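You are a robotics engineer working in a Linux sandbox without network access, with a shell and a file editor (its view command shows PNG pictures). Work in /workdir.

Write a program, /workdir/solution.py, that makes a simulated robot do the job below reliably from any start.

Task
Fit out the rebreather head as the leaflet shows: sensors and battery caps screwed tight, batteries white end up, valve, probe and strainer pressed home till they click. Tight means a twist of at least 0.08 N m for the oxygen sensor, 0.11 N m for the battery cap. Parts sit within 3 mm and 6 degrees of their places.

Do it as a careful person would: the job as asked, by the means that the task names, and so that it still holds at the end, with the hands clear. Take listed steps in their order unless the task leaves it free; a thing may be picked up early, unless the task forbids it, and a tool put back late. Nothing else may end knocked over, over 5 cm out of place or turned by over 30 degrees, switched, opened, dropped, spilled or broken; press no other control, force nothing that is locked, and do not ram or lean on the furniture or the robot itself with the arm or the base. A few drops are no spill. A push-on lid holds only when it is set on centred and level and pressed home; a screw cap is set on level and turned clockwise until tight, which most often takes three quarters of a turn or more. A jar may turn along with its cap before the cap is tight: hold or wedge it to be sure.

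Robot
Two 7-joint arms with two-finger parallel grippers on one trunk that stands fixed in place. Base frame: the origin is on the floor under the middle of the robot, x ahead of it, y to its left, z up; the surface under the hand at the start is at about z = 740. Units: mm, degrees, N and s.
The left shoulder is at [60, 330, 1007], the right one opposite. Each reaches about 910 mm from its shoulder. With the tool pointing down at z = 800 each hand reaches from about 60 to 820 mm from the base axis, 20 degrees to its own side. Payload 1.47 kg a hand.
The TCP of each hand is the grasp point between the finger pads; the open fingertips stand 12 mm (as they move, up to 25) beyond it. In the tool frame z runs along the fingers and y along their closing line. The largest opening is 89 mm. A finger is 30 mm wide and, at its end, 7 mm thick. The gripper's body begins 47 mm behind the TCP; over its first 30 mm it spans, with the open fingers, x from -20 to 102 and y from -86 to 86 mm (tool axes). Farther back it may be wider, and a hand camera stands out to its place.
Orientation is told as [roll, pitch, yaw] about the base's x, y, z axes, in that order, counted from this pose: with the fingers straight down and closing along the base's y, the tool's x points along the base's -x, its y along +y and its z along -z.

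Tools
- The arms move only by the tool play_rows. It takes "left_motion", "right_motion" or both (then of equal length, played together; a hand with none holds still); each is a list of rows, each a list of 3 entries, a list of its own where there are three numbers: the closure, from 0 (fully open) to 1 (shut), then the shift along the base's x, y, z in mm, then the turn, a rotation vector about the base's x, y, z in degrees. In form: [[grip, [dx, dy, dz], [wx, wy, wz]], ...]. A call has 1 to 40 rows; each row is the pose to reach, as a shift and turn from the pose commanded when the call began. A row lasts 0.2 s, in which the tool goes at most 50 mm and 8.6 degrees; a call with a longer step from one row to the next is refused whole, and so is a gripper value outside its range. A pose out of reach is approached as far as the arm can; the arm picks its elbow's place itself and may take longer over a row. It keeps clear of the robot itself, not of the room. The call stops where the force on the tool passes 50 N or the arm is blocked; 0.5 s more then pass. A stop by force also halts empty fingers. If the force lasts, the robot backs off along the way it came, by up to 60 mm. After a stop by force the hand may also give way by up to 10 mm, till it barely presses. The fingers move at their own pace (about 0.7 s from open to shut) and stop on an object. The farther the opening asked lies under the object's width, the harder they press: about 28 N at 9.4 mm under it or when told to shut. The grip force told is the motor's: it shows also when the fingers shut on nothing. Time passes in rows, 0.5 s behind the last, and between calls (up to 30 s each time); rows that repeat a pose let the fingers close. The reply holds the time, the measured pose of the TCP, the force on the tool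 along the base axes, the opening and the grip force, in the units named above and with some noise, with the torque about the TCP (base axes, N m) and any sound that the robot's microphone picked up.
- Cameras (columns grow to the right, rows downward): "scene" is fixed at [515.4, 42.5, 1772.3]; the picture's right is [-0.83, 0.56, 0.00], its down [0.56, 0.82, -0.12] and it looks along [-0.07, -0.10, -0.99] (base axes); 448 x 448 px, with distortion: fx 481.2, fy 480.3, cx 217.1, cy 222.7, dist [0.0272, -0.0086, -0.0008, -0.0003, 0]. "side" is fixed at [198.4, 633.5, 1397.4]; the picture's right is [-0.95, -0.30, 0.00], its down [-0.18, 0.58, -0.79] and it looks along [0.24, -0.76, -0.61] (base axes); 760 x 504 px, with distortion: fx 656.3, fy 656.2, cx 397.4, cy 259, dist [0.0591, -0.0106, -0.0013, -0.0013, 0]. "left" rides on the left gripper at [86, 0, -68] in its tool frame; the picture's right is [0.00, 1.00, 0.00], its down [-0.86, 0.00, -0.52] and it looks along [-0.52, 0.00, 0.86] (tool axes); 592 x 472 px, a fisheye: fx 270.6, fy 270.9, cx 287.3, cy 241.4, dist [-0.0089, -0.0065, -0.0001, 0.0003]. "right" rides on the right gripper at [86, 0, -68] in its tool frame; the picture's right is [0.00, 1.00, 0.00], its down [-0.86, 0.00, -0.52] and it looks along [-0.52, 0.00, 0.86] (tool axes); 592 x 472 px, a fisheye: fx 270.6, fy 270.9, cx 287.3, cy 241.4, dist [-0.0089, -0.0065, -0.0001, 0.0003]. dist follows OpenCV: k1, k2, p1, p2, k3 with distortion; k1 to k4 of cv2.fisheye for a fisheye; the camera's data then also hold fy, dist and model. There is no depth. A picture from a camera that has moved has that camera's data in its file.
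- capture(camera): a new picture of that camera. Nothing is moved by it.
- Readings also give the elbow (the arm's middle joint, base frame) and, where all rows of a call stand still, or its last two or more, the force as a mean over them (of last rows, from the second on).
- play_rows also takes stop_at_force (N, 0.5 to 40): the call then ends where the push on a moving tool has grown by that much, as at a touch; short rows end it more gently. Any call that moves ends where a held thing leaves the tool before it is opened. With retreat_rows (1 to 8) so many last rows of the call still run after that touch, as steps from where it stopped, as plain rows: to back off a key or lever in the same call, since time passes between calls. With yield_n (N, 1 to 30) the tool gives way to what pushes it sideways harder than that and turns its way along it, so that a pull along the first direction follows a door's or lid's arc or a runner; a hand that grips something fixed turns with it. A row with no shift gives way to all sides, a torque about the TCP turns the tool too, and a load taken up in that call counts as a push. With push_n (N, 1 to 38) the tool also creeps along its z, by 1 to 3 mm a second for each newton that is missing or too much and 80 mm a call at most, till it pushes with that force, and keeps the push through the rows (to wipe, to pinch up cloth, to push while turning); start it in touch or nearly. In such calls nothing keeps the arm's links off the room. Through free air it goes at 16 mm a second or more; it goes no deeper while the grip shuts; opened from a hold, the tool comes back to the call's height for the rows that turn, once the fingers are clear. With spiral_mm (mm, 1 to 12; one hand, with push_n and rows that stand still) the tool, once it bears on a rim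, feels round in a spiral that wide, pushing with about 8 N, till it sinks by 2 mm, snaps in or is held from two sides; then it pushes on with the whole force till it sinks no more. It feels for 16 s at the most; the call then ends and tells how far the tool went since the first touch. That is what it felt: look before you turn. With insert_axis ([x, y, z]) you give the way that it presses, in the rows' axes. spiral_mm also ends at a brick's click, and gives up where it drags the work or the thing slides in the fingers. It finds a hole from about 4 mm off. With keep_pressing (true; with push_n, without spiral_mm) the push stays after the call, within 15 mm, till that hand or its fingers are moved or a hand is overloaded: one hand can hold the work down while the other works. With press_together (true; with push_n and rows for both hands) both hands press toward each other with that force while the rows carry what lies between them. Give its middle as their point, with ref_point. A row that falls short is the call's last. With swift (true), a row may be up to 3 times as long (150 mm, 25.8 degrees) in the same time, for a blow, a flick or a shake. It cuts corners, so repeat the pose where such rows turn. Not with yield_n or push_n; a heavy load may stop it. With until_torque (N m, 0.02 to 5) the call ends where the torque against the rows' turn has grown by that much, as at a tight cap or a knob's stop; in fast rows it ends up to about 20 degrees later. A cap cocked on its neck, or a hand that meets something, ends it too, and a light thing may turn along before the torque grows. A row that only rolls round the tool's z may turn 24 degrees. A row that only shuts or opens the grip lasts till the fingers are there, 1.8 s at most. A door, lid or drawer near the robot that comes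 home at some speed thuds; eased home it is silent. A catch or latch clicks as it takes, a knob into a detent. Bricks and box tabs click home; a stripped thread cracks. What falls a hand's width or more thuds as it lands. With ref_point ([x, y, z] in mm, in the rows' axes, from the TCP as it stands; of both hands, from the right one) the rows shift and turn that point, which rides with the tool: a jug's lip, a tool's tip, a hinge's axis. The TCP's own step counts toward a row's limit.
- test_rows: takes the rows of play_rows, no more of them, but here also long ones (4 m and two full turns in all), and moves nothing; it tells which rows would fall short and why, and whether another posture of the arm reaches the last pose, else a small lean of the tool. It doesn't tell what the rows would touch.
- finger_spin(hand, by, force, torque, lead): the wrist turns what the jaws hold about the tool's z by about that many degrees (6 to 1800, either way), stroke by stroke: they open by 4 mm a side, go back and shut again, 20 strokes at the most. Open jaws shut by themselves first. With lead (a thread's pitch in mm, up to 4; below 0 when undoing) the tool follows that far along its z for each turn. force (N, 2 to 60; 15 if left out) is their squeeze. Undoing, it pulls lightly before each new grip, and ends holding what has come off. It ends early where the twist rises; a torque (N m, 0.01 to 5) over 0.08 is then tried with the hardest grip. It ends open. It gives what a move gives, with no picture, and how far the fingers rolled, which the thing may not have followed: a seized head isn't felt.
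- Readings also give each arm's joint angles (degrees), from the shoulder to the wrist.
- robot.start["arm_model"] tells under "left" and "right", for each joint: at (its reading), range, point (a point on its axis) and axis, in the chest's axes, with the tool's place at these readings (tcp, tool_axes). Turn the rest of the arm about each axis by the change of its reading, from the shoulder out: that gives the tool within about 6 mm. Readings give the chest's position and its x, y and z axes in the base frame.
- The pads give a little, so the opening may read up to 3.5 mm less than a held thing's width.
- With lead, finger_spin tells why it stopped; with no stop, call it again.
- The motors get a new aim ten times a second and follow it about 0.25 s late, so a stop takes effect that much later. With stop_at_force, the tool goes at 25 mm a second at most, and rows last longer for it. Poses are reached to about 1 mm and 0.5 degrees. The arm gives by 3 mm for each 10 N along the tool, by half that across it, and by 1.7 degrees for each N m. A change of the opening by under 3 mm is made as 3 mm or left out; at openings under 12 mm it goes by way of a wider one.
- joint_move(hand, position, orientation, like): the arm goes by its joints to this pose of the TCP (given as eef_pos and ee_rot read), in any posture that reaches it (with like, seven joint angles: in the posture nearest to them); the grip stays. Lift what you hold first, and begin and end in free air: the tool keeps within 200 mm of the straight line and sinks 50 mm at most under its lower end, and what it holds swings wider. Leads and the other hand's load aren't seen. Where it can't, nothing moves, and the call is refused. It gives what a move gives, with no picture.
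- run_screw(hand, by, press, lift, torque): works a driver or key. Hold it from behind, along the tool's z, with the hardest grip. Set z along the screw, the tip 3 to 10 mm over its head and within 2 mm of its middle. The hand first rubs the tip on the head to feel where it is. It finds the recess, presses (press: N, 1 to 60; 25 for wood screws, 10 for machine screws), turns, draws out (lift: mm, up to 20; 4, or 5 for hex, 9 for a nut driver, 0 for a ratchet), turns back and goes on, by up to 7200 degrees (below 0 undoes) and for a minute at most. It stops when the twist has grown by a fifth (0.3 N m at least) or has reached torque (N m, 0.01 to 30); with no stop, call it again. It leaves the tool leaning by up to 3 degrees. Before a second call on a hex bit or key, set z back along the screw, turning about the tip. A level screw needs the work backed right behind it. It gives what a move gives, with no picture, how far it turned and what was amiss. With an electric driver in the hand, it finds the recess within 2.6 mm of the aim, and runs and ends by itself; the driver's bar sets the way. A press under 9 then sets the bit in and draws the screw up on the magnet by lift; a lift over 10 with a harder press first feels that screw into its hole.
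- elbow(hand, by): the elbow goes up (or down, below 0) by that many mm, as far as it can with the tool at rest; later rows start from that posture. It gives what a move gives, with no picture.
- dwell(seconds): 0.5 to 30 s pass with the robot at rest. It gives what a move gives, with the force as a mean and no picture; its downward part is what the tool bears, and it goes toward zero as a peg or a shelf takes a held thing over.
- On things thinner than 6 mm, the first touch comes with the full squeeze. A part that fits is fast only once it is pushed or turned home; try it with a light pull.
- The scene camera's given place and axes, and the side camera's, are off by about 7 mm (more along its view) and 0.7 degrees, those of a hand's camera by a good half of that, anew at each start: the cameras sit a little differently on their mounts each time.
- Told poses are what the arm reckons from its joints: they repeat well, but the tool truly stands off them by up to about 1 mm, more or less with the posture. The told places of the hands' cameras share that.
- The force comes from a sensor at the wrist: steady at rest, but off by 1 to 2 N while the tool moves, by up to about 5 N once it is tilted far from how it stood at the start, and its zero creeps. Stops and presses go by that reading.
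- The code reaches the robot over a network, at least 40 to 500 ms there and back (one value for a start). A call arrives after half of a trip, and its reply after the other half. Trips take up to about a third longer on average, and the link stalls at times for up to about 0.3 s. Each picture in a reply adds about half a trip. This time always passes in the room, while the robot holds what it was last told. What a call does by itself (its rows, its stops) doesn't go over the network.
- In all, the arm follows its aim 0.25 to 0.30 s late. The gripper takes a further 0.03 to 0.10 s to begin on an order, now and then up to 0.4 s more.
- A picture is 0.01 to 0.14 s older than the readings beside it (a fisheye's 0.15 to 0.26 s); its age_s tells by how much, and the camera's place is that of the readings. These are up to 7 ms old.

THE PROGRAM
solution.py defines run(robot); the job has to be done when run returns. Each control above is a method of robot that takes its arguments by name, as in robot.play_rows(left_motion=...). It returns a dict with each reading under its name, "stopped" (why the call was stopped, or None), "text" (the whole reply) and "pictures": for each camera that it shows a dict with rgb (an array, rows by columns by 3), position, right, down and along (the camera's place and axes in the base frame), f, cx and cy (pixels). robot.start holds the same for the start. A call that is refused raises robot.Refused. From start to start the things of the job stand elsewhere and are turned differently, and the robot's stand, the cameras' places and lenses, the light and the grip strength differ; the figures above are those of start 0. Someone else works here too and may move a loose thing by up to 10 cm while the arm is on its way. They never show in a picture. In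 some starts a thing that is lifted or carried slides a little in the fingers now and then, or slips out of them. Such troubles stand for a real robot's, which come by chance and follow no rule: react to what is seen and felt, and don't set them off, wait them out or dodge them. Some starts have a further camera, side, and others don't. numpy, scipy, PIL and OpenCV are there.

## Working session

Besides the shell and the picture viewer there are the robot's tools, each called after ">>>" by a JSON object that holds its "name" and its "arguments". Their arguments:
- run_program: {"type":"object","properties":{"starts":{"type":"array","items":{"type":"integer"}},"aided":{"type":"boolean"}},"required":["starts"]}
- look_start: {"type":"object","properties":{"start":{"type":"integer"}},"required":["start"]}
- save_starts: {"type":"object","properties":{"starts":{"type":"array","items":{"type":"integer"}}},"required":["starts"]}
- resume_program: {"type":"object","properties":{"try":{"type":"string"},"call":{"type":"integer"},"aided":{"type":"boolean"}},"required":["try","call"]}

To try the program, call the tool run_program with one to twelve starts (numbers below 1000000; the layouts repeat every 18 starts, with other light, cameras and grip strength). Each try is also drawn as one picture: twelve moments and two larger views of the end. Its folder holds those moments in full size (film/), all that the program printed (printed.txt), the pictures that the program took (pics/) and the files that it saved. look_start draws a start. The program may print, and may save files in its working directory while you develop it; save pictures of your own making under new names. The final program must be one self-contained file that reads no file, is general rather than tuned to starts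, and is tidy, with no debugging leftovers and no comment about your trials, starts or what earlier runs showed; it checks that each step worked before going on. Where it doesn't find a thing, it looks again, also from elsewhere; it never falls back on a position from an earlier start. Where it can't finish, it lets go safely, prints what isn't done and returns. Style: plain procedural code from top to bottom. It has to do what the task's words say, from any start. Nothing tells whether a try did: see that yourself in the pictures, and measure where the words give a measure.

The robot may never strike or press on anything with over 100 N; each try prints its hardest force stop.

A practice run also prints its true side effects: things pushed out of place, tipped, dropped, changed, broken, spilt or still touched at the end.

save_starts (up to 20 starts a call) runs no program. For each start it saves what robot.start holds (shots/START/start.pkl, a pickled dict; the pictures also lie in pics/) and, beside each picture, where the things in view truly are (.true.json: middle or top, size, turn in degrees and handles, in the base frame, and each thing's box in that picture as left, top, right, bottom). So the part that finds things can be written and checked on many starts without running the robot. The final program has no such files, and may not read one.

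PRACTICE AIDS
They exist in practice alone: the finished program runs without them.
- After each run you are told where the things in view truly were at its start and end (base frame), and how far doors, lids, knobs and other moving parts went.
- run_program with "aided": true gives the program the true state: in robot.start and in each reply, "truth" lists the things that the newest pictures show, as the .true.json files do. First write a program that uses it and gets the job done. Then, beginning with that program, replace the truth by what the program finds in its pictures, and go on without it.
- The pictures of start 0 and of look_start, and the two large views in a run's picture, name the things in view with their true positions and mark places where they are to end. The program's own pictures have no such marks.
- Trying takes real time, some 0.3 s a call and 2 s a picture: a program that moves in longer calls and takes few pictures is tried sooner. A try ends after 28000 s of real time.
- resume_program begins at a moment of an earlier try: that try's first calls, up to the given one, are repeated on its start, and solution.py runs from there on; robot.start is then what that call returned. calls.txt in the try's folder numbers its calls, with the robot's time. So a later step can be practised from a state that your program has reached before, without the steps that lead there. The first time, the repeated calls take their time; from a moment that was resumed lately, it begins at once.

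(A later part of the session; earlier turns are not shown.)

```bash
cd /workdir && ls -la . src && cat build.sh && cat src/a_base.py src/b_data.py src/c_shapes.py
```

```text
.:
total 184
drwxr-xr-x  9 agent agent  4096 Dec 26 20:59 .
drwxr-xr-x 22 root  root   4096 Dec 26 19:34 ..
drwxr-xr-x  2 agent agent  4096 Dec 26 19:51 __pycache__
-rw-r--r--  1 agent agent  4318 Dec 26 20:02 ba_head.py
-rwxr-xr-x  1 agent agent   462 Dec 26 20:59 build.sh
-rw-r--r--  1 agent agent  1627 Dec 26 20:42 cal005.pkl
-rw-r--r--  1 agent agent  1213 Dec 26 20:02 calib0.pkl
-rw-r--r--  1 agent agent  2564 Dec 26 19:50 dev.py
-rw-r--r--  1 agent agent  4592 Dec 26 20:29 exp.py
-rw-r--r--  1 agent agent  3782 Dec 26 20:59 m_motion_old.py
-rw-r--r--  1 agent agent  3272 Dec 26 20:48 off.py
drwxr-xr-x  2 agent agent  4096 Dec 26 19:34 pics
-rw-r--r--  1 agent agent 18864 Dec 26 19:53 ps.log
drwxr-xr-x 24 agent agent  4096 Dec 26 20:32 runs
drwxr-xr-x 20 agent agent  4096 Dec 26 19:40 shots
-rw-r--r--  1 agent agent 50362 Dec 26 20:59 solution.py
drwxr-xr-x  2 agent agent  4096 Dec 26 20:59 src
drwxr-xr-x  3 agent agent  4096 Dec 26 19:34 start0
-rw-r--r--  1 agent agent   769 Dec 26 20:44 t1.py
-rw-r--r--  1 agent agent  1409 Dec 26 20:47 t2.py
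-rw-r--r--  1 agent agent   586 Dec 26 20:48 t3.py
-rw-r--r--  1 agent agent  1219 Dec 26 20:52 t4.py
-rw-r--r--  1 agent agent  2278 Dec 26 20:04 tools_cam.py
-rw-r--r--  1 agent agent   318 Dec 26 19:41 tools_mont.py
-rw-r--r--  1 agent agent   364 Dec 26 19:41 tools_truth.py
drwxr-xr-x  2 agent agent  4096 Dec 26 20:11 v

src:
total 68
drwxr-xr-x 2 agent agent  4096 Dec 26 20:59 .
drwxr-xr-x 9 agent agent  4096 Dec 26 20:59 ..
-rw-r--r-- 1 agent agent  2746 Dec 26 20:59 a_base.py
-rw-r--r-- 1 agent agent  4791 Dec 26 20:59 b_data.py
-rw-r--r-- 1 agent agent 12012 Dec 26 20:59 c_shapes.py
-rw-r--r-- 1 agent agent  7779 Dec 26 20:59 d_motion.py
-rw-r--r-- 1 agent agent  9093 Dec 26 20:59 e_camera.py
-rw-r--r-- 1 agent agent  7440 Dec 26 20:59 f_scene.py
-rw-r--r-- 1 agent agent  6489 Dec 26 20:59 g_parts.py
#!/bin/bash
# build.sh [dev]: concatenates src/*.py into solution.py; with dev, appends the logging wrapper
cd /workdir
python3 - "$@" <<'P'
import glob,sys
parts=[open(f).read().strip('\n') for f in sorted(glob.glob('src/*.py'))]
s=parts[0]+'\n\n\n'+'\n\n\n'.join(parts[1:])+'\n'
for extra in sys.argv[1:]: s+='\n\n'+open(extra).read()
open('solution.py','w').write(s)
P
python3 -c "compile(open('/workdir/solution.py').read(),'s','exec')" && wc -l solution.py
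"""Fits out the rebreather head in the order of its leaflet.

The hand cameras are calibrated on the head itself. Each part is found by its colour and its
outline, taken by the top (a lying one by way of the other hand), set into its socket under a
force guard, and then screwed tight or pressed home. All poses are (position, axes) pairs.
"""

import functools
import itertools

import cv2
import numpy as np
from scipy.spatial.transform import Rotation

HANDS = ("left", "right")
SIDE = {"left": 1, "right": -1}
AHEAD, LEFT, UP = np.eye(3)
TOOL_DOWN = np.diag([-1.0, 1.0, -1.0])
FULL_OPENING = 88.8

world = {}


class Setback(Exception):
    """A step did not go as it should."""


def unit(v):
    v = np.asarray(v, float)
    return v / (np.linalg.norm(v, axis=-1, keepdims=True) + 1e-12)


def length(v):
    return np.linalg.norm(v, axis=-1)


def dot(a, b):
    return np.sum(a * b, axis=-1, keepdims=True)


def across(v, axis):
    """The part of v that is square to a unit axis."""
    return v - axis * dot(v, axis)


def angle(a, b):
    return np.degrees(np.arccos(np.clip(dot(unit(a), unit(b))[..., 0], -1, 1)))


def turn(vector):
    """Rotation matrix of a rotation vector in degrees."""
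    return Rotation.from_rotvec(np.array(vector, float), degrees=True).as_matrix()


def turn_vector(matrix):
    return Rotation.from_matrix(matrix).as_rotvec(degrees=True)


def swing(a, b):
    """Shortest rotation vector that takes direction a to direction b."""
    return unit(np.cross(a, b)) * angle(a, b)


def frame(z, x):
    """Axes with the given z, and x as near as possible to the given one."""
    z = unit(z)
    x = unit(across(np.asarray(x, float), z))
    return np.stack([x, np.cross(z, x), z], axis=-1)


def heading(degrees):
    a = np.radians(degrees)
    return np.stack([np.cos(a), np.sin(a), np.zeros_like(a)], axis=-1)


def spread(low, high, step):
    """The middles of equal pieces of a range."""
    count = max(1, round((high - low) / step))
    return low + (np.arange(count) + 0.5) * (high - low) / count


def marks(low, high, step):
    """Evenly spaced values from one end of a range to the other."""
    return np.linspace(low, high, int(np.ceil((high - low) / step)) + 1)


def grid(xs, ys, zs):
    return np.stack(np.meshgrid(xs, ys, zs), axis=-1).reshape(-1, 3).astype(float)


def placed(points, position, axes):
    """Points of a body in the outer frame, for one pose of it or for many."""
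    return position[..., None, :] + points @ np.swapaxes(axes, -1, -2)


def standing(points, spot):
    """The same for a body that stands level at a spot: x, y, z and heading."""
    return spot[:3] + np.asarray(points, float) @ turn(spot[3] * UP).T


def other(hand):
    return HANDS[hand == "left"]
TABLE_Z = 740.0
BOARD_HALF, BOARD_HEIGHT = np.array([140.0, 280.0]), 11.0
BOARD_COLOUR = np.array([0.72, 0.90, 1.0])
HEAD_RADIUS, HEAD_HEIGHT = 88.0, 53.0
HEAD_ON_BOARD = np.array([25.0, 0.0, 0.0])
LEAFLET_HALF, LEAFLET_LENGTH, LEAFLET_SLOPE = 211.0, 306.0, np.array([0.5, 0.0, 0.866])

# Holders and rests in the board's frame: x, y, height over the board, radius.
HOLDERS = [(-85, y, 9, 12) for y in (125, 185, 245)] + [(-85, y, 18, 13.5) for y in (-125, -185)]
HOLDERS += [(-85, -245, 11, 10), (60, -245, 18, 8)] + [(x, y, 12, 6) for x in (-28, -2) for y in (167, 223)]

# Sockets in the head's frame: x, y, height of the rim over the table, outer and inner radius.
SOCKETS = {
    "left sensor": (-42, 56, 61, 13.7, 8.7),
    "middle sensor": (-42, 0, 61, 13.7, 8.7),
    "right sensor": (-42, -56, 61, 13.7, 8.7),
    "valve": (66, 22, 65, 10.7, 5.5),
    "probe": (66, -24, 65, 7.8, 3.2),
    "left battery": (28, 54, 103, 11.7, 9.8),
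    "right battery": (28, -54, 103, 11.7, 9.8),
    "tube": (12, 0, 67, 19.8, 15.9),
}

# Places of the parts: kind, socket, and the heights of the part's foot over the table when it
# bears on the rim, when it is set in, and when it is home.
PLACES = {
    "left sensor": ("sensor", "left sensor", 61, 56, 53),
    "middle sensor": ("sensor", "middle sensor", 61, 56, 53),
    "right sensor": ("sensor", "right sensor", 61, 56, 53),
    "contact bar": ("bar", "middle sensor", 105, 95, 95),
    "valve": ("valve", "valve", 65, 53, 53),
    "probe": ("probe", "probe", 65, 53, 53),
    "left battery": ("battery", "left battery", 103, 51, 51),
    "right battery": ("battery", "right battery", 103, 51, 51),
    "left cap": ("cap", "left battery", 103, 96, 93),
    "right cap": ("cap", "right battery", 103, 96, 93),
    "tube": ("tube", "tube", 67, 51, 51),
    "sleeve": ("sleeve", "tube", 131, 71, 71),
    "strainer": ("strainer", "tube", 131, 119, 119),
}
STEPS = [
    ["middle sensor", "left sensor", "right sensor"],
    ["contact bar"],
    ["valve", "probe"],
    ["left battery", "right battery"],
    ["left cap", "right cap"],
    ["tube"],
    ["sleeve"],
    ["strainer"],
]
TORQUES = {"sensor": 0.17, "cap": 0.22}
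THREAD_LEAD = 1.0
PRESSES = {"valve": 25, "probe": 20, "strainer": 20}

# Round parts as stacks of cylinders from the foot up: from, to, radius, colour.
STACKS = {
    "sleeve": [(0, 36, 25, "yellow")],
    "cap": [(0, 28, 16.3, "red")],
    "probe": [(0, 12, 2.5, "steel"), (12, 49, 7.5, "orange")],
    "sensor": [(0, 8, 8, "white"), (8, 31, 14.5, "white"), (31, 42, 14.3, "teal"), (42, 52, 2.7, "brass")],
    "strainer": [(0, 17, 19, "blue")],
    "battery": [(0, 55, 9, "blue"), (55, 65, 9, "white")],
    "valve": [(0, 12, 5, "brass"), (12, 20, 10, "brass"), (20, 50, 12.3, "dark"), (50, 53, 4, "brass")],
    "tube": [(0, 16, 15, "grey"), (16, 20, 21, "grey"), (20, 80, 15, "grey")],
}
BAR_HALF = np.array([12.0, 70.0, 6.0])

# Radius of the opening in the foot and in the top.
BORES = {"cap": (12.5, 0), "tube": (12, 12), "sleeve": (16, 16), "strainer": (15.5, 0)}

# The colour that gives a part away, and how far over the foot it lies; the plainest come first.
KEY_COLOURS = {
    "bar": ("green", 6),
    "sleeve": ("yellow", 18),
    "cap": ("red", 14),
    "probe": ("orange", 30),
    "sensor": ("teal", 37),
    "strainer": ("blue", 8),
    "battery": ("blue", 27),
    "valve": ("brass", 14),
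    "tube": ("grey", 40),
}

# Where the fingers take a part: from, to, its width there, and how far they reach over its top.
GRIPS = {
    "sensor": (8, 42, 29, 12),
    "bar": (0, 12, 24, 9),
    "valve": (20, 50, 25, 12),
    "probe": (12, 49, 15, 13),
    "battery": (0, 65, 18, 11),
    "cap": (0, 28, 33, 12),
    "tube": (20, 80, 30, 18),
    "sleeve": (0, 36, 50, 11),
    "strainer": (0, 17, 38, 11),
}

# Ranges of hue, saturation and brightness in a picture that is balanced on the board.
COLOURS = {
    "green": ((135, 162), (0.3, 1), (0.15, 2)),
    "yellow": ((42, 62), (0.5, 1), (0.25, 3)),
    "brass": ((35, 62), (0.35, 1), (0.25, 3)),
    "orange": ((14, 32), (0.5, 1), (0.4, 3)),
    "red": ((-12, 8), (0.45, 1), (0.12, 3)),
    "teal": ((170, 192), (0.5, 1), (0.2, 2)),
    "blue": ((212, 238), (0.42, 1), (0.2, 3)),
    "board": ((194, 208), (0.22, 0.36), (0.7, 1.4)),
    "grey": ((207, 240), (0.12, 0.32), (0.45, 0.92)),
    "dark": ((-180, 180), (0, 0.35), (0, 0.55)),
    "white": ((-180, 180), (0, 0.12), (0.8, 3)),
    "steel": ((-180, 180), (0, 0.2), (0, 3)),
}

# Outline of a finger as its camera sees it, from the tip of the pad: start, end, outward direction.
FINGER_EDGES = [
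    ((-10, 0, -2.2), (10, 0, -2.2), (0, 0, 1)),
    ((-14.5, 0, -24), (-14.5, 0, -7), (0, -1, 0)),
    ((15, 3.0, -2.0), (15, 5.5, -2.0), (0, 0, 1)),
    ((15, 7.5, -13), (15, 7.5, -4), (0, 1, 0)),
]
# Shapes of the parts, the head and the hand


def height(kind):
    return 2 * BAR_HALF[2] if kind == "bar" else STACKS[kind][-1][1]


def middle(part):
    return part["position"] + part["axes"][:, 2] * height(part["kind"]) / 2


def in_base(part, position, axes):
    """A part given in some frame, brought out of it."""
    return dict(part, position=position + axes @ part["position"], axes=axes @ part["axes"])


def in_frame(part, position, axes):
    return dict(part, position=(part["position"] - position) @ axes, axes=axes.T @ part["axes"])


def at_place(place, level):
    """The part of a place with its foot at a height over the table."""
    kind, socket = PLACES[place][:2]
    head = world["head"]
    return dict(kind=kind, position=standing([*SOCKETS[socket][:2], level], head), axes=turn(head[3] * UP))


def fitted_parts():
    return [at_place(place, level) for place, level in world["fitted"].items()]


def held_parts():
    return [in_base(part, *tool(hand)) for hand, part in world["held"].items()]


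def stack_skin(stack, bores, step):
    """Patches of a stack's surface, as rows of point, normal, area and colour."""
    rows = []
    radii = [bores[0]] + [section[2] for section in stack] + [bores[1]]
    for i, (low, high, radius, colour) in enumerate(stack):
        bands = spread(low, high, step)
        rings = [(z, radius, 0, (high - low) / len(bands)) for z in bands]
        for z, inner, facing in ((low, radii[i], -1), (high, radii[i + 2], 1)):
            if inner < radius - 1:
                bands = spread(inner, radius, step)
                rings += [(z, r, facing, (radius - inner) / len(bands)) for r in bands]
        for z, r, facing, breadth in rings:
            spokes = heading(spread(0, 360, min(np.degrees(step / r), 60)) + 7 * z)
            area = 2 * np.pi * r * breadth / len(spokes)
            rows += [(r * s + z * UP, facing * UP if facing else s, area, colour) for s in spokes]
    return rows


@functools.cache
def skin(kind, step=7.0):
    """Points, normals, areas and colours of a part's surface in its own frame."""
    if kind != "bar":
        rows = stack_skin(STACKS[kind], BORES.get(kind, (0, 0)), step)
    else:
        rows = []
        for i, sign in itertools.product(range(3), (-1, 1)):
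            spans = [[sign * h] if j == i else spread(-h, h, step) for j, h in enumerate(BAR_HALF)]
            rows += [(p + BAR_HALF[2] * UP, sign * np.eye(3)[i], step**2, "green") for p in grid(*spans)]
    return [np.array(column) for column in zip(*rows)]


@functools.cache
def cylinder_shell(low, high, radius):
    """Points close together on the wall and the top of a cylinder."""
    rings = [(z, radius) for z in marks(low, high, 5)] + [(high, r) for r in np.arange(radius - 6, 0, -6)]
    return np.concatenate([r * heading(spread(0, 360, min(230 / r, 60))) + z * UP for z, r in rings])


def box_shell(low, high, step):
    points = grid(*(marks(a, b, step) for a, b in zip(low, high)))
    return points[(np.isclose(points, low) | np.isclose(points, high)).any(axis=1)]


def shell(part):
    """Points close together on a part's surface."""
    if part["kind"] == "bar":
        points = box_shell(-BAR_HALF, BAR_HALF, 4) + BAR_HALF[2] * UP
    else:
        points = np.concatenate([cylinder_shell(*section[:3]) for section in STACKS[part["kind"]]])
    return placed(points, part["position"], part["axes"])


def solids(parts, head=True):
    """The given parts and the head as stacks of cylinders, each with its pose."""
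    found = []
    for part in parts:
        if part["kind"] == "bar":
            lengthwise = frame(part["axes"][:, 1], part["axes"][:, 0])
            found += [([(-70, 70, 7)], middle(part) + x * part["axes"][:, 0], lengthwise) for x in (-6, 6)]
        else:
            found.append((STACKS[part["kind"]], part["position"], part["axes"]))
    if head:
        found.append(([(BOARD_HEIGHT, HEAD_HEIGHT, HEAD_RADIUS)], world["head"][:3], np.eye(3)))
        for name, (x, y, top, outer, _) in SOCKETS.items():
            stack = [(HEAD_HEIGHT, top, outer)] + [(HEAD_HEIGHT, top - 11, 15)] * ("battery" in name)
            found.append((stack, standing([x, y, 0], world["head"]), np.eye(3)))
    return found


def distance_to(bodies, points):
    """Distance of points from the nearest of some solids; 0 inside."""
    nearest = np.full(points.shape[:-1], np.inf)
    for stack, position, axes in bodies:
        local = (points - position) @ axes
        for low, high, radius, *_ in stack:
            along = np.maximum(abs(local[..., 2] - (low + high) / 2) - (high - low) / 2, 0)
            nearest = np.minimum(nearest, np.hypot(np.maximum(length(local[..., :2]) - radius, 0), along))
    return nearest


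def pierce(stack, eye, points, shrink=0.0):
    """How far along the rays from eye to points each cylinder of a stack is met; inf if it isn't."""
    low, high, radius = (np.array([section[:3] for section in stack]) + np.array([1, -1, -1]) * shrink).T
    rays = (points - eye + 1e-9)[:, None]
    a, b = np.sum(rays[..., :2] ** 2, axis=-1), rays[..., :2] @ eye[:2]
    square = b * b - a * (eye[:2] @ eye[:2] - radius**2)
    root, ends = np.sqrt(abs(square)), np.stack([low - eye[2], high - eye[2]])[:, None] / rays[..., 2]
    enter = np.maximum((-b - root) / a, ends.min(axis=0))
    leave = np.minimum((-b + root) / a, ends.max(axis=0))
    return np.where((square > 0) & (enter < leave) & (leave > 0), enter, np.inf)


def ground(points):
    """Height of the table, the board or the head's disc under points."""
    board, head = world["board"], world["head"]
    over_board = (abs((points - board[:3]) @ turn(board[3] * UP))[..., :2] < BOARD_HALF).all(axis=-1)
    over_head = length(points[..., :2] - head[:2]) < HEAD_RADIUS - 3
    return TABLE_Z + np.where(over_head, HEAD_HEIGHT, over_board * BOARD_HEIGHT)


@functools.cache
def rims(kind):
    """The circular edges of a round part: points, tangents, outward directions, and which are bores."""
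    stack, rows = STACKS[kind], []
    for i, (low, high, radius, _) in enumerate(stack):
        for z, facing in ((low, -1), (high, 1)):
            step = radius - (stack[i + facing][2] if 0 <= i + facing < len(stack) else 0)
            for s in heading(spread(0, 360, 140 / radius)) if step >= 0 else ():
                rounding = 0.25 * (step > 1) * (s + facing * UP)
                rows.append((radius * s + z * UP - rounding, np.cross(UP, s), s + facing * UP, 0))
    for radius, z, facing in zip(BORES.get(kind, ()), (0, height(kind)), (-1, 1)):
        for s in heading(spread(0, 360, 10)) if radius else ():
            rows.append((radius * s + z * UP, np.cross(UP, s), -s, facing))
    return [np.array(column) for column in zip(*rows)]


def stack_outline(kind, eye):
    """Edges of a round part seen from eye: points, tangents, outward directions, colours in and out."""
    stack = STACKS[kind]
    points, tangents, outward, bore = rims(kind)
    facing = bore * (eye[2] - points[:, 2]) >= 0
    pieces = [(points[facing], tangents[facing], outward[facing])]
    bearing, distance = np.degrees(np.arctan2(eye[1], eye[0])), length(eye[:2])
    for low, high, radius, _ in stack:
        if distance > 1.5 * radius:
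            for s in heading(bearing + np.degrees(np.arccos(radius / distance)) * np.array([-1, 1])):
                line = radius * s + spread(low + 0.5, high - 0.5, 2.5)[:, None] * UP
                pieces.append((line, 0 * line + UP, 0 * line + s))
    points, tangents, outward = (np.concatenate(column) for column in zip(*pieces))
    beside = unit(np.cross(points - eye, tangents))
    beside *= np.sign(dot(beside, outward))
    colours = np.array([section[3] for section in stack] + [""])
    hits = [pierce(stack, eye, points + shift * beside) for shift in (-0.9, 0.9)]
    inside, outside = (colours[np.where(np.isinf(t.min(axis=1)), -1, t.argmin(axis=1))] for t in hits)
    keep = (pierce(stack, eye, points, 0.5).min(axis=1) > 1) & (inside != "")
    return points[keep], tangents[keep], beside[keep], inside[keep], outside[keep]


def bar_outline(eye):
    """The same for the contact bar: its box against the background, and its eyelets."""
    rows, centre, axes = [], BAR_HALF[2] * UP, np.eye(3)
    for i, p, q in itertools.product(range(3), (-1, 1), (-1, 1)):
        a, b = p * axes[i - 1], q * axes[i - 2]
        if sum(normal @ (eye - centre) > abs(normal) @ BAR_HALF for normal in (a, b)) == 1:
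            line = centre + (a + b) * BAR_HALF + spread(-BAR_HALF[i], BAR_HALF[i], 3)[:, None] * axes[i]
            rows += [(point, axes[i], a + b, "green", "") for point in line]
    for y, s in itertools.product((-56, 0, 56), heading(spread(0, 360, 20))):
        rows.append((2 * centre + y * LEFT + 7 * s, np.cross(UP, s), -s, "green", "brass"))
    return [np.array(column) for column in zip(*rows)]


def outline(part, eye):
    eye = (eye - part["position"]) @ part["axes"]
    points, tangents, outward, *colours = bar_outline(eye) if part["kind"] == "bar" else stack_outline(part["kind"], eye)
    return placed(points, part["position"], part["axes"]), tangents @ part["axes"].T, outward @ part["axes"].T, *colours


def fingertip(opening):
    """How far the fingertips stand beyond the TCP."""
    return np.sqrt(55**2 - (opening / 2 - 8.95) ** 2) - 30


def hand_boxes(opening):
    """The hand as boxes in the tool frame: their low and their high corners."""
    half, tip = opening / 2, fingertip(opening)
    finger = [
        ((-15.5, half, tip - 10), (15.5, half + 7.5, tip)),
        ((-15.5, half, tip - 45), (15.5, half + 12.5, tip - 10)),
        ((-14, half, tip - 70), (14, half + 22, tip - 45)),
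        ((-8, half, tip - 95), (8, 59 + 0.305 * opening, tip - 57)),
    ]
    mirrored = [((a[0], -b[1], a[2]), (b[0], -a[1], b[2])) for a, b in finger]
    body = [
        ((-29, -53, -100), (29, 53, -46)),
        ((-42, -56, -160), (42, 56, -97)),
        ((-66, -24, -122), (-29, 24, -76)),
        ((68, -19, -103), (112, 19, -61)),
        ((39, -12, -129), (84, 12, -81)),
        ((-54, -54, -290), (54, 54, -160)),
    ]
    boxes = np.array(finger + mirrored + body, float)
    return boxes[:, 0], boxes[:, 1]


@functools.cache
def hand_shell(opening):
    return np.concatenate([box_shell(low, high, 5 if high[2] > -10 else 16) for low, high in zip(*hand_boxes(opening))])


def clearance(points, poses, opening):
    """The least distance, up to 15 mm, between points and a hand at some poses."""
    low, high = hand_boxes(opening)
    local = np.concatenate([(points - position) @ axes for position, axes in poses])
    local = local[(local[:, 2] < high[0, 2] + 15) & (abs(local[:, 1]) < high[3, 1] + 15) & (abs(local[:, 0]) < 127)]
    gaps = np.maximum(np.maximum(low - local[:, None], local[:, None] - high), 0)
    return np.sqrt(np.einsum("ijk,ijk->ij", gaps, gaps).min(initial=15**2))


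def leaflet_shell():
    sheet = grid([0], marks(-LEAFLET_HALF, LEAFLET_HALF, 10), [0]) + marks(0, LEAFLET_LENGTH, 10)[:, None, None] * LEAFLET_SLOPE
    edges = grid(marks(0, 190, 10), (-LEAFLET_HALF, LEAFLET_HALF), marks(0, 260, 10))
    edges = edges[edges[:, 2] < edges[:, 0] * LEAFLET_SLOPE[2] / LEAFLET_SLOPE[0]]
    return standing(np.vstack([sheet.reshape(-1, 3), edges]), world["leaflet"]) - 3 * AHEAD


def obstacles(around, spare=None, radius=200):
    """Points on everything near a spot, except on one loose part."""
    clouds = [shell(part) for part in world["loose"] + fitted_parts() if part is not spare]
    clouds += [cylinder_shell(*section) + position for stack, position, _ in solids([]) for section in stack]
    for x, y, top, size in HOLDERS:
        clouds.append(standing(cylinder_shell(0, top, size) + [x, y, BOARD_HEIGHT], world["board"]))
    floor = np.vstack([grid(*[marks(-span, span, span / 11)] * 2, [0]) for span in (44, 130)]) + around
    floor[:, 2] = ground(floor) - 2
    points = np.concatenate(clouds + [floor, leaflet_shell()])
    return points[length((points - around)[:, :2]) < radius]
```

```bash
cd /workdir && cat src/d_motion.py src/e_camera.py
```

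```text
# Moving the arms


def listen(reply):
    world["sounds"] += [line for line in reply["text"].splitlines() if line.startswith("heard")]


def send(control, **arguments):
    """Calls a control of the robot and keeps its readings."""
    world["reading"] = getattr(world["robot"], control)(**arguments)
    listen(world["reading"])
    return world["reading"]


def tool(hand):
    """Measured position and axes of a hand's TCP."""
    reading = world["reading"]
    axes = Rotation.from_euler("xyz", reading[hand + "_ee_rot"], degrees=True).as_matrix()
    return np.array(reading[hand + "_eef_pos"]), axes @ TOOL_DOWN


def width(hand):
    return world["reading"][hand + "_gripper_width"]


def joints(hand):
    return np.array(world["reading"][hand + "_joint angles"])


def arm_strain(hand, position, axes):
    """How far the arm must stretch for a pose, the wrist's twist from its middle, and its bend."""
    shoulder, z = world["shoulder"][hand], axes[..., 2]
    flange = position - 247 * z
    side = unit(across(shoulder - flange, z))
    for _ in range(3):
        line = flange + 76 * side - shoulder
        stretch = length(line)[..., None]
        ahead = (297.7**2 - 351.2**2 + stretch**2) / (2 * stretch)
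        rise = np.sqrt(np.maximum(297.7**2 - ahead**2, 0)) + 77
        forearm = shoulder + ahead * unit(line) + rise * unit(across(UP, unit(line)))
        side = unit(across(forearm - flange, z))
    twist = np.degrees(np.arctan2(-dot(side, axes[..., 1]), -dot(side, axes[..., 0])))
    return stretch[..., 0], twist[..., 0], angle(flange + 76 * side - forearm, z)


def joint_senses(hand):
    """The signs with which the first joint reads a heading and the last one a twist."""
    model = world["robot"].start["arm_model"][hand]
    return np.sign(model["axis"][0][2]), -np.sign(np.dot(model["axis"][6], np.array(model["tool_axes"])[2]))


def outward(hand, position):
    return unit(across(position - world["shoulder"][hand], UP))


def eased(hand, position, axes, limit=636):
    """The pose, leant outward as far as the arm needs to reach it."""
    for _ in range(100):
        if arm_strain(hand, position, axes)[0] <= limit:
            break
        axes = turn(0.5 * np.cross(outward(hand, position), UP)) @ axes
    return position, axes


def path(hand, start, goal, step, turn_step, unwind=False):
    """Poses on a straight line; with unwind the tool rolls the way that the wrist allows."""
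    (p0, r0), (p1, r1) = start, goal
    lean = swing(r0[:, 2], r1[:, 2])
    roll = turn_vector((turn(lean) @ r0).T @ r1)[2]

    def poses(count):
        s = np.arange(count + 1)[:, None] / count
        return p0 + s * (p1 - p0), turn(s * lean) @ r0 @ turn(s * roll * UP)

    if unwind:
        twist = np.unwrap(arm_strain(hand, *poses(24))[1], period=360)
        twist += 360 * round((joint_senses(hand)[1] * joints(hand)[6] - twist[0]) / 360)
        roll += 360 * round(twist[-1] / 360)
    count = max(length(p1 - p0) / step, (length(lean) + abs(roll)) / turn_step)
    return list(zip(*poses(int(count) + 1)))[1:]


def play(tracks, **options):
    """Plays lists of poses, one for each hand named, in as few calls as will do."""
    count = max(len(track) for track in tracks.values())
    origin = {hand: tool(hand) for hand in tracks}
    for first in range(0, count, 40):
        motions = {}
        for hand, track in tracks.items():
            p0, r0 = origin[hand]
            poses = [track[min(i, len(track) - 1)] for i in range(first, min(first + 40, count))]
            motions[hand + "_motion"] = [
                [world["grip"][hand], (p - p0).tolist(), turn_vector(r @ r0.T).tolist()] for p, r in poses
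            ]
            origin[hand] = poses[-1]
        reply = send("play_rows", **motions, **options)
        if reply["stopped"]:
            break
    for hand in list(world["held"]):
        if width(hand) < 5 or (hand in tracks and "left the tool" in (reply["stopped"] or "") and len(tracks) == 1):
            raise Setback(f"the {world['held'].pop(hand)['kind']} slipped out of the {hand} hand")
    return reply["stopped"]


def move(hand, position, axes=None, step=25, rest=0, **options):
    """A straight move, with some rows at rest after it; returns why it was stopped."""
    start = tool(hand)
    track = path(hand, start, (position, start[1] if axes is None else axes), step, 8.4)
    return play({hand: track + track[-1:] * rest}, **options)


def set_opening(hand, opening, wait=True):
    """Sets the opening in mm, at once or along with the next move."""
    world["grip"][hand] = float(np.clip(1 - opening / FULL_OPENING, 0, 1))
    if wait:
        play({hand: [tool(hand)]})


def hover(hand, position, axes):
    """A pose raised until the hand and its load clear everything, and drawn back from the leaflet."""
    tops = [shell(part)[:, 2].max() for part in world["loose"] + fitted_parts()]
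    level = max(tops + [TABLE_Z + SOCKETS["left battery"][2]]) + 18
    body = np.vstack([hand_shell(round(width(hand)))] + [shell(part) for h, part in world["held"].items() if h == hand])
    for _ in range(2):
        position = position + UP * max(level - position[2] - (body @ axes[2]).min(), 0)
        axes = eased(hand, position, axes, 642)[1]
    while "leaflet" in world and clearance(leaflet_shell(), [(position, axes)], 60) < 14:
        position = position + [-6, 0, 2]
    return position, axes


def route(hand, goal):
    """Poses that lead up, across and down to a goal."""
    start = tool(hand)
    above, over = hover(hand, *start), hover(hand, *goal)
    corners = [above] * (1 + 2 * (length(above[0] - start[0]) > 3))
    corners += [hover(hand, *pose) for pose in path(hand, above, over, 55, 17, unwind=True)]
    corners += [over] * 2 * (length(over[0] - goal[0]) > 3) + [goal] * 4
    return [pose for a, b in zip([start] + corners, corners) for pose in path(hand, a, b, 60, 20)]


def arrived(hand, goal):
    position, axes = tool(hand)
    return length(position - goal[0]) < 4 and length(turn_vector(axes @ goal[1].T)) < 2.5


def reset_posture(hand, goal):
    """Goes to a pose over the goal by the joints, with the elbow up and the wrist unwound."""
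    move(hand, *hover(hand, *tool(hand)))
    position, axes = hover(hand, *goal)
    position, axes = eased(hand, position + 45 * UP, axes)
    move(hand, *eased(hand, tool(hand)[0] + 45 * UP, tool(hand)[1]))
    x, y, _ = outward(hand, position - 247 * axes[:, 2])
    first, last = joint_senses(hand)
    like = [first * np.degrees(np.arctan2(y, x)), 20, 0, 80, 0, 80, last * float(arm_strain(hand, position, axes)[1])]
    orientation = Rotation.from_matrix(axes @ TOOL_DOWN).as_euler("xyz", degrees=True)
    try:
        send("joint_move", hand=hand, position=position.tolist(), orientation=orientation.tolist(), like=[float(a) for a in like])
    except world["robot"].Refused:
        send("elbow", hand=hand, by=150)


def travel(goals):
    """Takes each hand named over everything to its goal, where it comes to rest."""
    play({hand: route(hand, goal) for hand, goal in goals.items()}, swift=True)
    for hand, goal in goals.items():
        if not arrived(hand, goal) or abs(joints(hand)[2]) > 80:
            reset_posture(hand, goal)
            play({hand: route(hand, goal)}, swift=True)
        if not arrived(hand, goal):
            raise Setback(f"the {hand} hand did not get where it was sent")


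def outward_pose(hand, position, lean=0.0):
    """A pose with the camera on the far side and the fingers leant outward."""
    ahead = outward(hand, position)
    return eased(hand, position, turn(lean * np.cross(ahead, UP)) @ frame(-UP, ahead))


def rest_pose(hand):
    x, y = world["board"][:2]
    return outward_pose(hand, np.array([x - 30, y + 370 * SIDE[hand], TABLE_Z + 200]))
# Pictures


def aim(view):
    """Sets a view's camera pose from the tool's pose and the camera's mounting."""
    position, axes = view["tool"]
    offset, tilt = world["mount"][view["hand"]]
    shift = world["calibration"][view["hand"]]
    view["eye"] = position + axes @ (offset + tilt @ shift[:3])
    view["axes"] = axes @ tilt @ turn(shift[3:])
    return view


def make_view(hand, picture):
    view = dict(picture, hand=hand, tool=tool(hand), width=width(hand), maps={})
    view["image"] = cv2.GaussianBlur(picture["rgb"].astype(np.float32), (0, 0), 0.6)
    return aim(view)


def look(hand):
    reply = world["robot"].capture(camera=hand)
    listen(reply)
    return make_view(hand, reply["pictures"][hand])


def project(view, points):
    local = (points - view["eye"]) @ view["axes"]
    x, y, z = local[..., 0], local[..., 1], local[..., 2]
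    k = view["dist"]
    radius = np.hypot(x, y) + 1e-9
    t = np.arctan2(radius, z)
    t2 = t * t
    scale = t * (1 + t2 * (k[0] + t2 * (k[1] + t2 * (k[2] + t2 * k[3])))) / radius
    return np.stack([view["f"] * x * scale + view["cx"], view["fy"] * y * scale + view["cy"]], axis=-1)


def sample(image, pixels, method=cv2.INTER_LINEAR):
    """Image values at any array of pixels; 0 outside the image."""
    flat = pixels.reshape(-1, 2).astype(np.float32)
    table = np.resize(flat, (len(flat) // 1024 + 1, 1024, 2))
    values = cv2.remap(image, table, None, method).reshape(-1, *image.shape[2:])
    return values[: len(flat)].reshape(pixels.shape[:-1] + image.shape[2:])


def in_picture(view, points):
    pixels = project(view, points)
    rows, columns = view["image"].shape[:2]
    inside = (pixels > 6).all(-1) & (pixels < [columns - 6, rows - 6]).all(-1)
    return inside & (angle(points - view["eye"], view["axes"][:, 2]) < 59)


def behind_hand(view, points):
    """Which points a hand hides from its own camera."""
    position, axes = view["tool"]
    eye = (view["eye"] - position) @ axes
    rays = ((points - view["eye"]) @ axes + 1e-9)[..., None, :]
    low, high = (corner[:9] for corner in hand_boxes(view["width"]))
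    near, far = (low - eye) / rays, (high - eye) / rays
    enter, leave = np.minimum(near, far).max(axis=-1), np.maximum(near, far).min(axis=-1)
    return ((enter < leave) & (enter < 1) & (leave > 0)).any(axis=-1)


def visible(view, points, bodies=()):
    """Which points a view shows, past its own hand and the given solids."""
    shown = in_picture(view, points) & ~behind_hand(view, points)
    for stack, position, axes in bodies:
        hits = pierce(stack, (view["eye"] - position) @ axes, (points - position) @ axes, 0.4)
        shown &= hits.min(axis=1) > 0.998
    return shown


def set_gain(hand, views):
    """Balances a camera on the board."""
    spots = grid(marks(-120, 120, 12), marks(-264, 264, 12), [BOARD_HEIGHT])
    spots = standing(spots[abs(spots[:, 1]) > 120], world["board"])
    values = [sample(view["image"], project(view, spots[visible(view, spots)])) for view in views]
    world["gain"][hand] = BOARD_COLOUR / np.median(np.concatenate(values), axis=0)


def balanced(view):
    """Hue, saturation and brightness of a view, with the board as the measure of white and of light."""
    hsv = cv2.cvtColor(view["image"] * world["gain"][view["hand"]].astype(np.float32), cv2.COLOR_RGB2HSV)
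    hues, saturations = COLOURS["board"][:2]
    board = (abs(hsv[..., 0] - np.mean(hues)) < 9) & (abs(hsv[..., 1] - np.mean(saturations)) < 0.08)
    board &= hsv[..., 2] > 0.5
    hsv[..., 2] /= np.median(hsv[..., 2][board]) if board.sum() > 3000 else 1
    return cv2.split(hsv)


def colour_map(view, colour):
    """How well each pixel matches a colour, from 0 to 1; for "light", the logarithm of its brightness."""
    maps = view["maps"]
    if colour == "light":
        maps[colour] = maps[colour] if colour in maps else np.log(view["image"] @ np.float32([0.6, 0.4, 0]) + 10)
    elif colour not in maps:
        maps["hsv"] = maps.get("hsv") or balanced(view)
        maps[colour] = np.float32(1)
        for values, (low, high), soft in zip(maps["hsv"], COLOURS[colour], (6, 0.06, 0.1)):
            off = (values - (low + high) / 2 + 180) % 360 - 180
            maps[colour] = maps[colour] * np.clip(1 + ((high - low) / 2 - abs(off)) / soft, 0, 1)
    return maps[colour]


def colour_match(view, colours, pixels):
    """How well pixels match the colours named for their first axis."""
    match = np.zeros(pixels.shape[:-1], np.float32)
    for colour in np.unique(colours):
        match[colours == colour] = sample(colour_map(view, colour), pixels[colours == colour])
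    return match


def edge_errors(view, points, tangents, outward, reach, strength):
    """Looks across each projected edge point for the edge in the picture.

    strength turns the pixels along the search lines into edge strengths. Returns the points, their
    errors in pixels, how these change with the points' positions, and the strengths found.
    """
    pixels = project(view, points)
    slope = np.stack([project(view, points + 0.1 * e) - pixels for e in np.eye(3)], axis=-1) * 10
    along = unit(np.einsum("nij,nj->ni", slope, tangents))
    normal = along[:, ::-1] * [1, -1]
    normal *= np.where(dot(normal, np.einsum("nij,nj->ni", slope, outward)) < 0, -1, 1)
    steps = np.arange(-reach - 2.5, reach + 2.6, 0.5)
    lines = pixels[:, None] + steps[:, None] * normal[:, None]
    values = sum(sample(view["image"], lines + s * along[:, None], cv2.INTER_CUBIC) for s in (-0.7, 0.7))
    found, weights = strength((values[:, 5:-3] - values[:, 3:-5]) / 2, lines)
    steps = steps[4:-4]
    peaks = (found[:, 1:-1] >= found[:, :-2]) & (found[:, 1:-1] > found[:, 2:])
    ranked = peaks * (found * weights)[:, 1:-1] / (1 + (steps[1:-1] / reach) ** 2)
    best, rows = np.argmax(ranked, axis=1) + 1, np.arange(len(points))
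    a, b, c = (found[rows, best + i] for i in (-1, 0, 1))
    errors = steps[best] + 0.25 * np.clip((a - c) / np.minimum(a - 2 * b + c, -1e-6), -1, 1)
    strengths = (found * weights)[rows, best] * (ranked.max(axis=1) > 0)
    return points, errors, np.einsum("ni,nij->nj", normal, slope), strengths


def brightening(signs):
    """Edge strength for edges that get brighter (1) or darker (-1) outward."""
    return lambda change, lines: (change @ [0.6, 0.4, 0.0] * np.reshape(signs, (-1, 1)), 1)


def trust(errors, strengths, reach):
    """Weights of edge points: strong ones that agree with the model count."""
    return np.sqrt(np.clip((strengths - 2) / 8, 0, 1)) / (1 + (2 * errors / reach) ** 2)


def outline_errors(view, part, bodies, reach):
    """Edge errors along the visible outline of a part."""
    edges = outline(part, view["eye"])
    shown = visible(view, edges[0], bodies)
    points, tangents, outward, inside, outside = (column[shown] for column in edges)

    def strength(change, lines):
        match = colour_match(view, inside, lines)
        within, beyond = (match[:, :-8] + match[:, 1:-7]) / 2, (match[:, 8:] + match[:, 7:-1]) / 2
        border = (0.3 + 1.7 * within) * (1 - 0.8 * beyond)
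        return length(change), np.where((inside != outside)[:, None], border, 0.8)

    return edge_errors(view, points, tangents, outward, reach, strength)


def ring_points(names, radius, count):
    spokes = heading(spread(0, 360, 360 / count))
    rings = [np.array(SOCKETS[name][:3]) + spokes * radius(*SOCKETS[name][3:]) for name in names]
    return np.reshape(rings, (-1, 3)), np.tile(spokes, (len(names), 1))


def open_sockets():
    return [name for name in SOCKETS if name not in world["fitted"]]


def ring_errors(view, head, bodies, reach):
    """Edge errors on the rims of the open sockets."""
    outer, spokes = ring_points(open_sockets(), lambda outer, inner: outer, 24)
    inner = ring_points(open_sockets(), lambda outer, inner: inner, 24)[0]
    points = standing(np.vstack([outer, inner]), head)
    shown = visible(view, points, bodies)
    spokes = (np.vstack([spokes, spokes]) @ turn(head[3] * UP).T)[shown]
    signs = np.repeat([-1, 1], len(outer))[shown]
    return edge_errors(view, points[shown], np.cross(UP, spokes), spokes, reach, brightening(signs))


def finger_errors(view, reach):
    """Edge errors on the outline of the hand's own fingers."""
    tip = np.array([0, view["width"] / 2, fingertip(view["width"])])
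    pieces = []
    for side, (start, end, outward) in itertools.product((-1, 1), FINGER_EDGES):
        line = np.linspace(start, end, 10) + tip
        pieces.append(np.stack([line, 0 * line + unit(line[-1] - line[0]), 0 * line + outward]) * [1, side, 1])
    position, axes = view["tool"]
    points, tangents, outward = np.concatenate(pieces, axis=1) @ axes.T
    return edge_errors(view, points + position, tangents, outward, reach, brightening(1))


def solve(rows, values):
    return np.linalg.lstsq(np.vstack(rows), np.concatenate(values), rcond=None)[0]


def agreement(errors, strengths):
    """The share of edge points at which the picture has an edge."""
    return np.sum(np.clip(strengths / 6, 0, 1) * (abs(errors) < 1.1)) / (len(errors) + 10)
```

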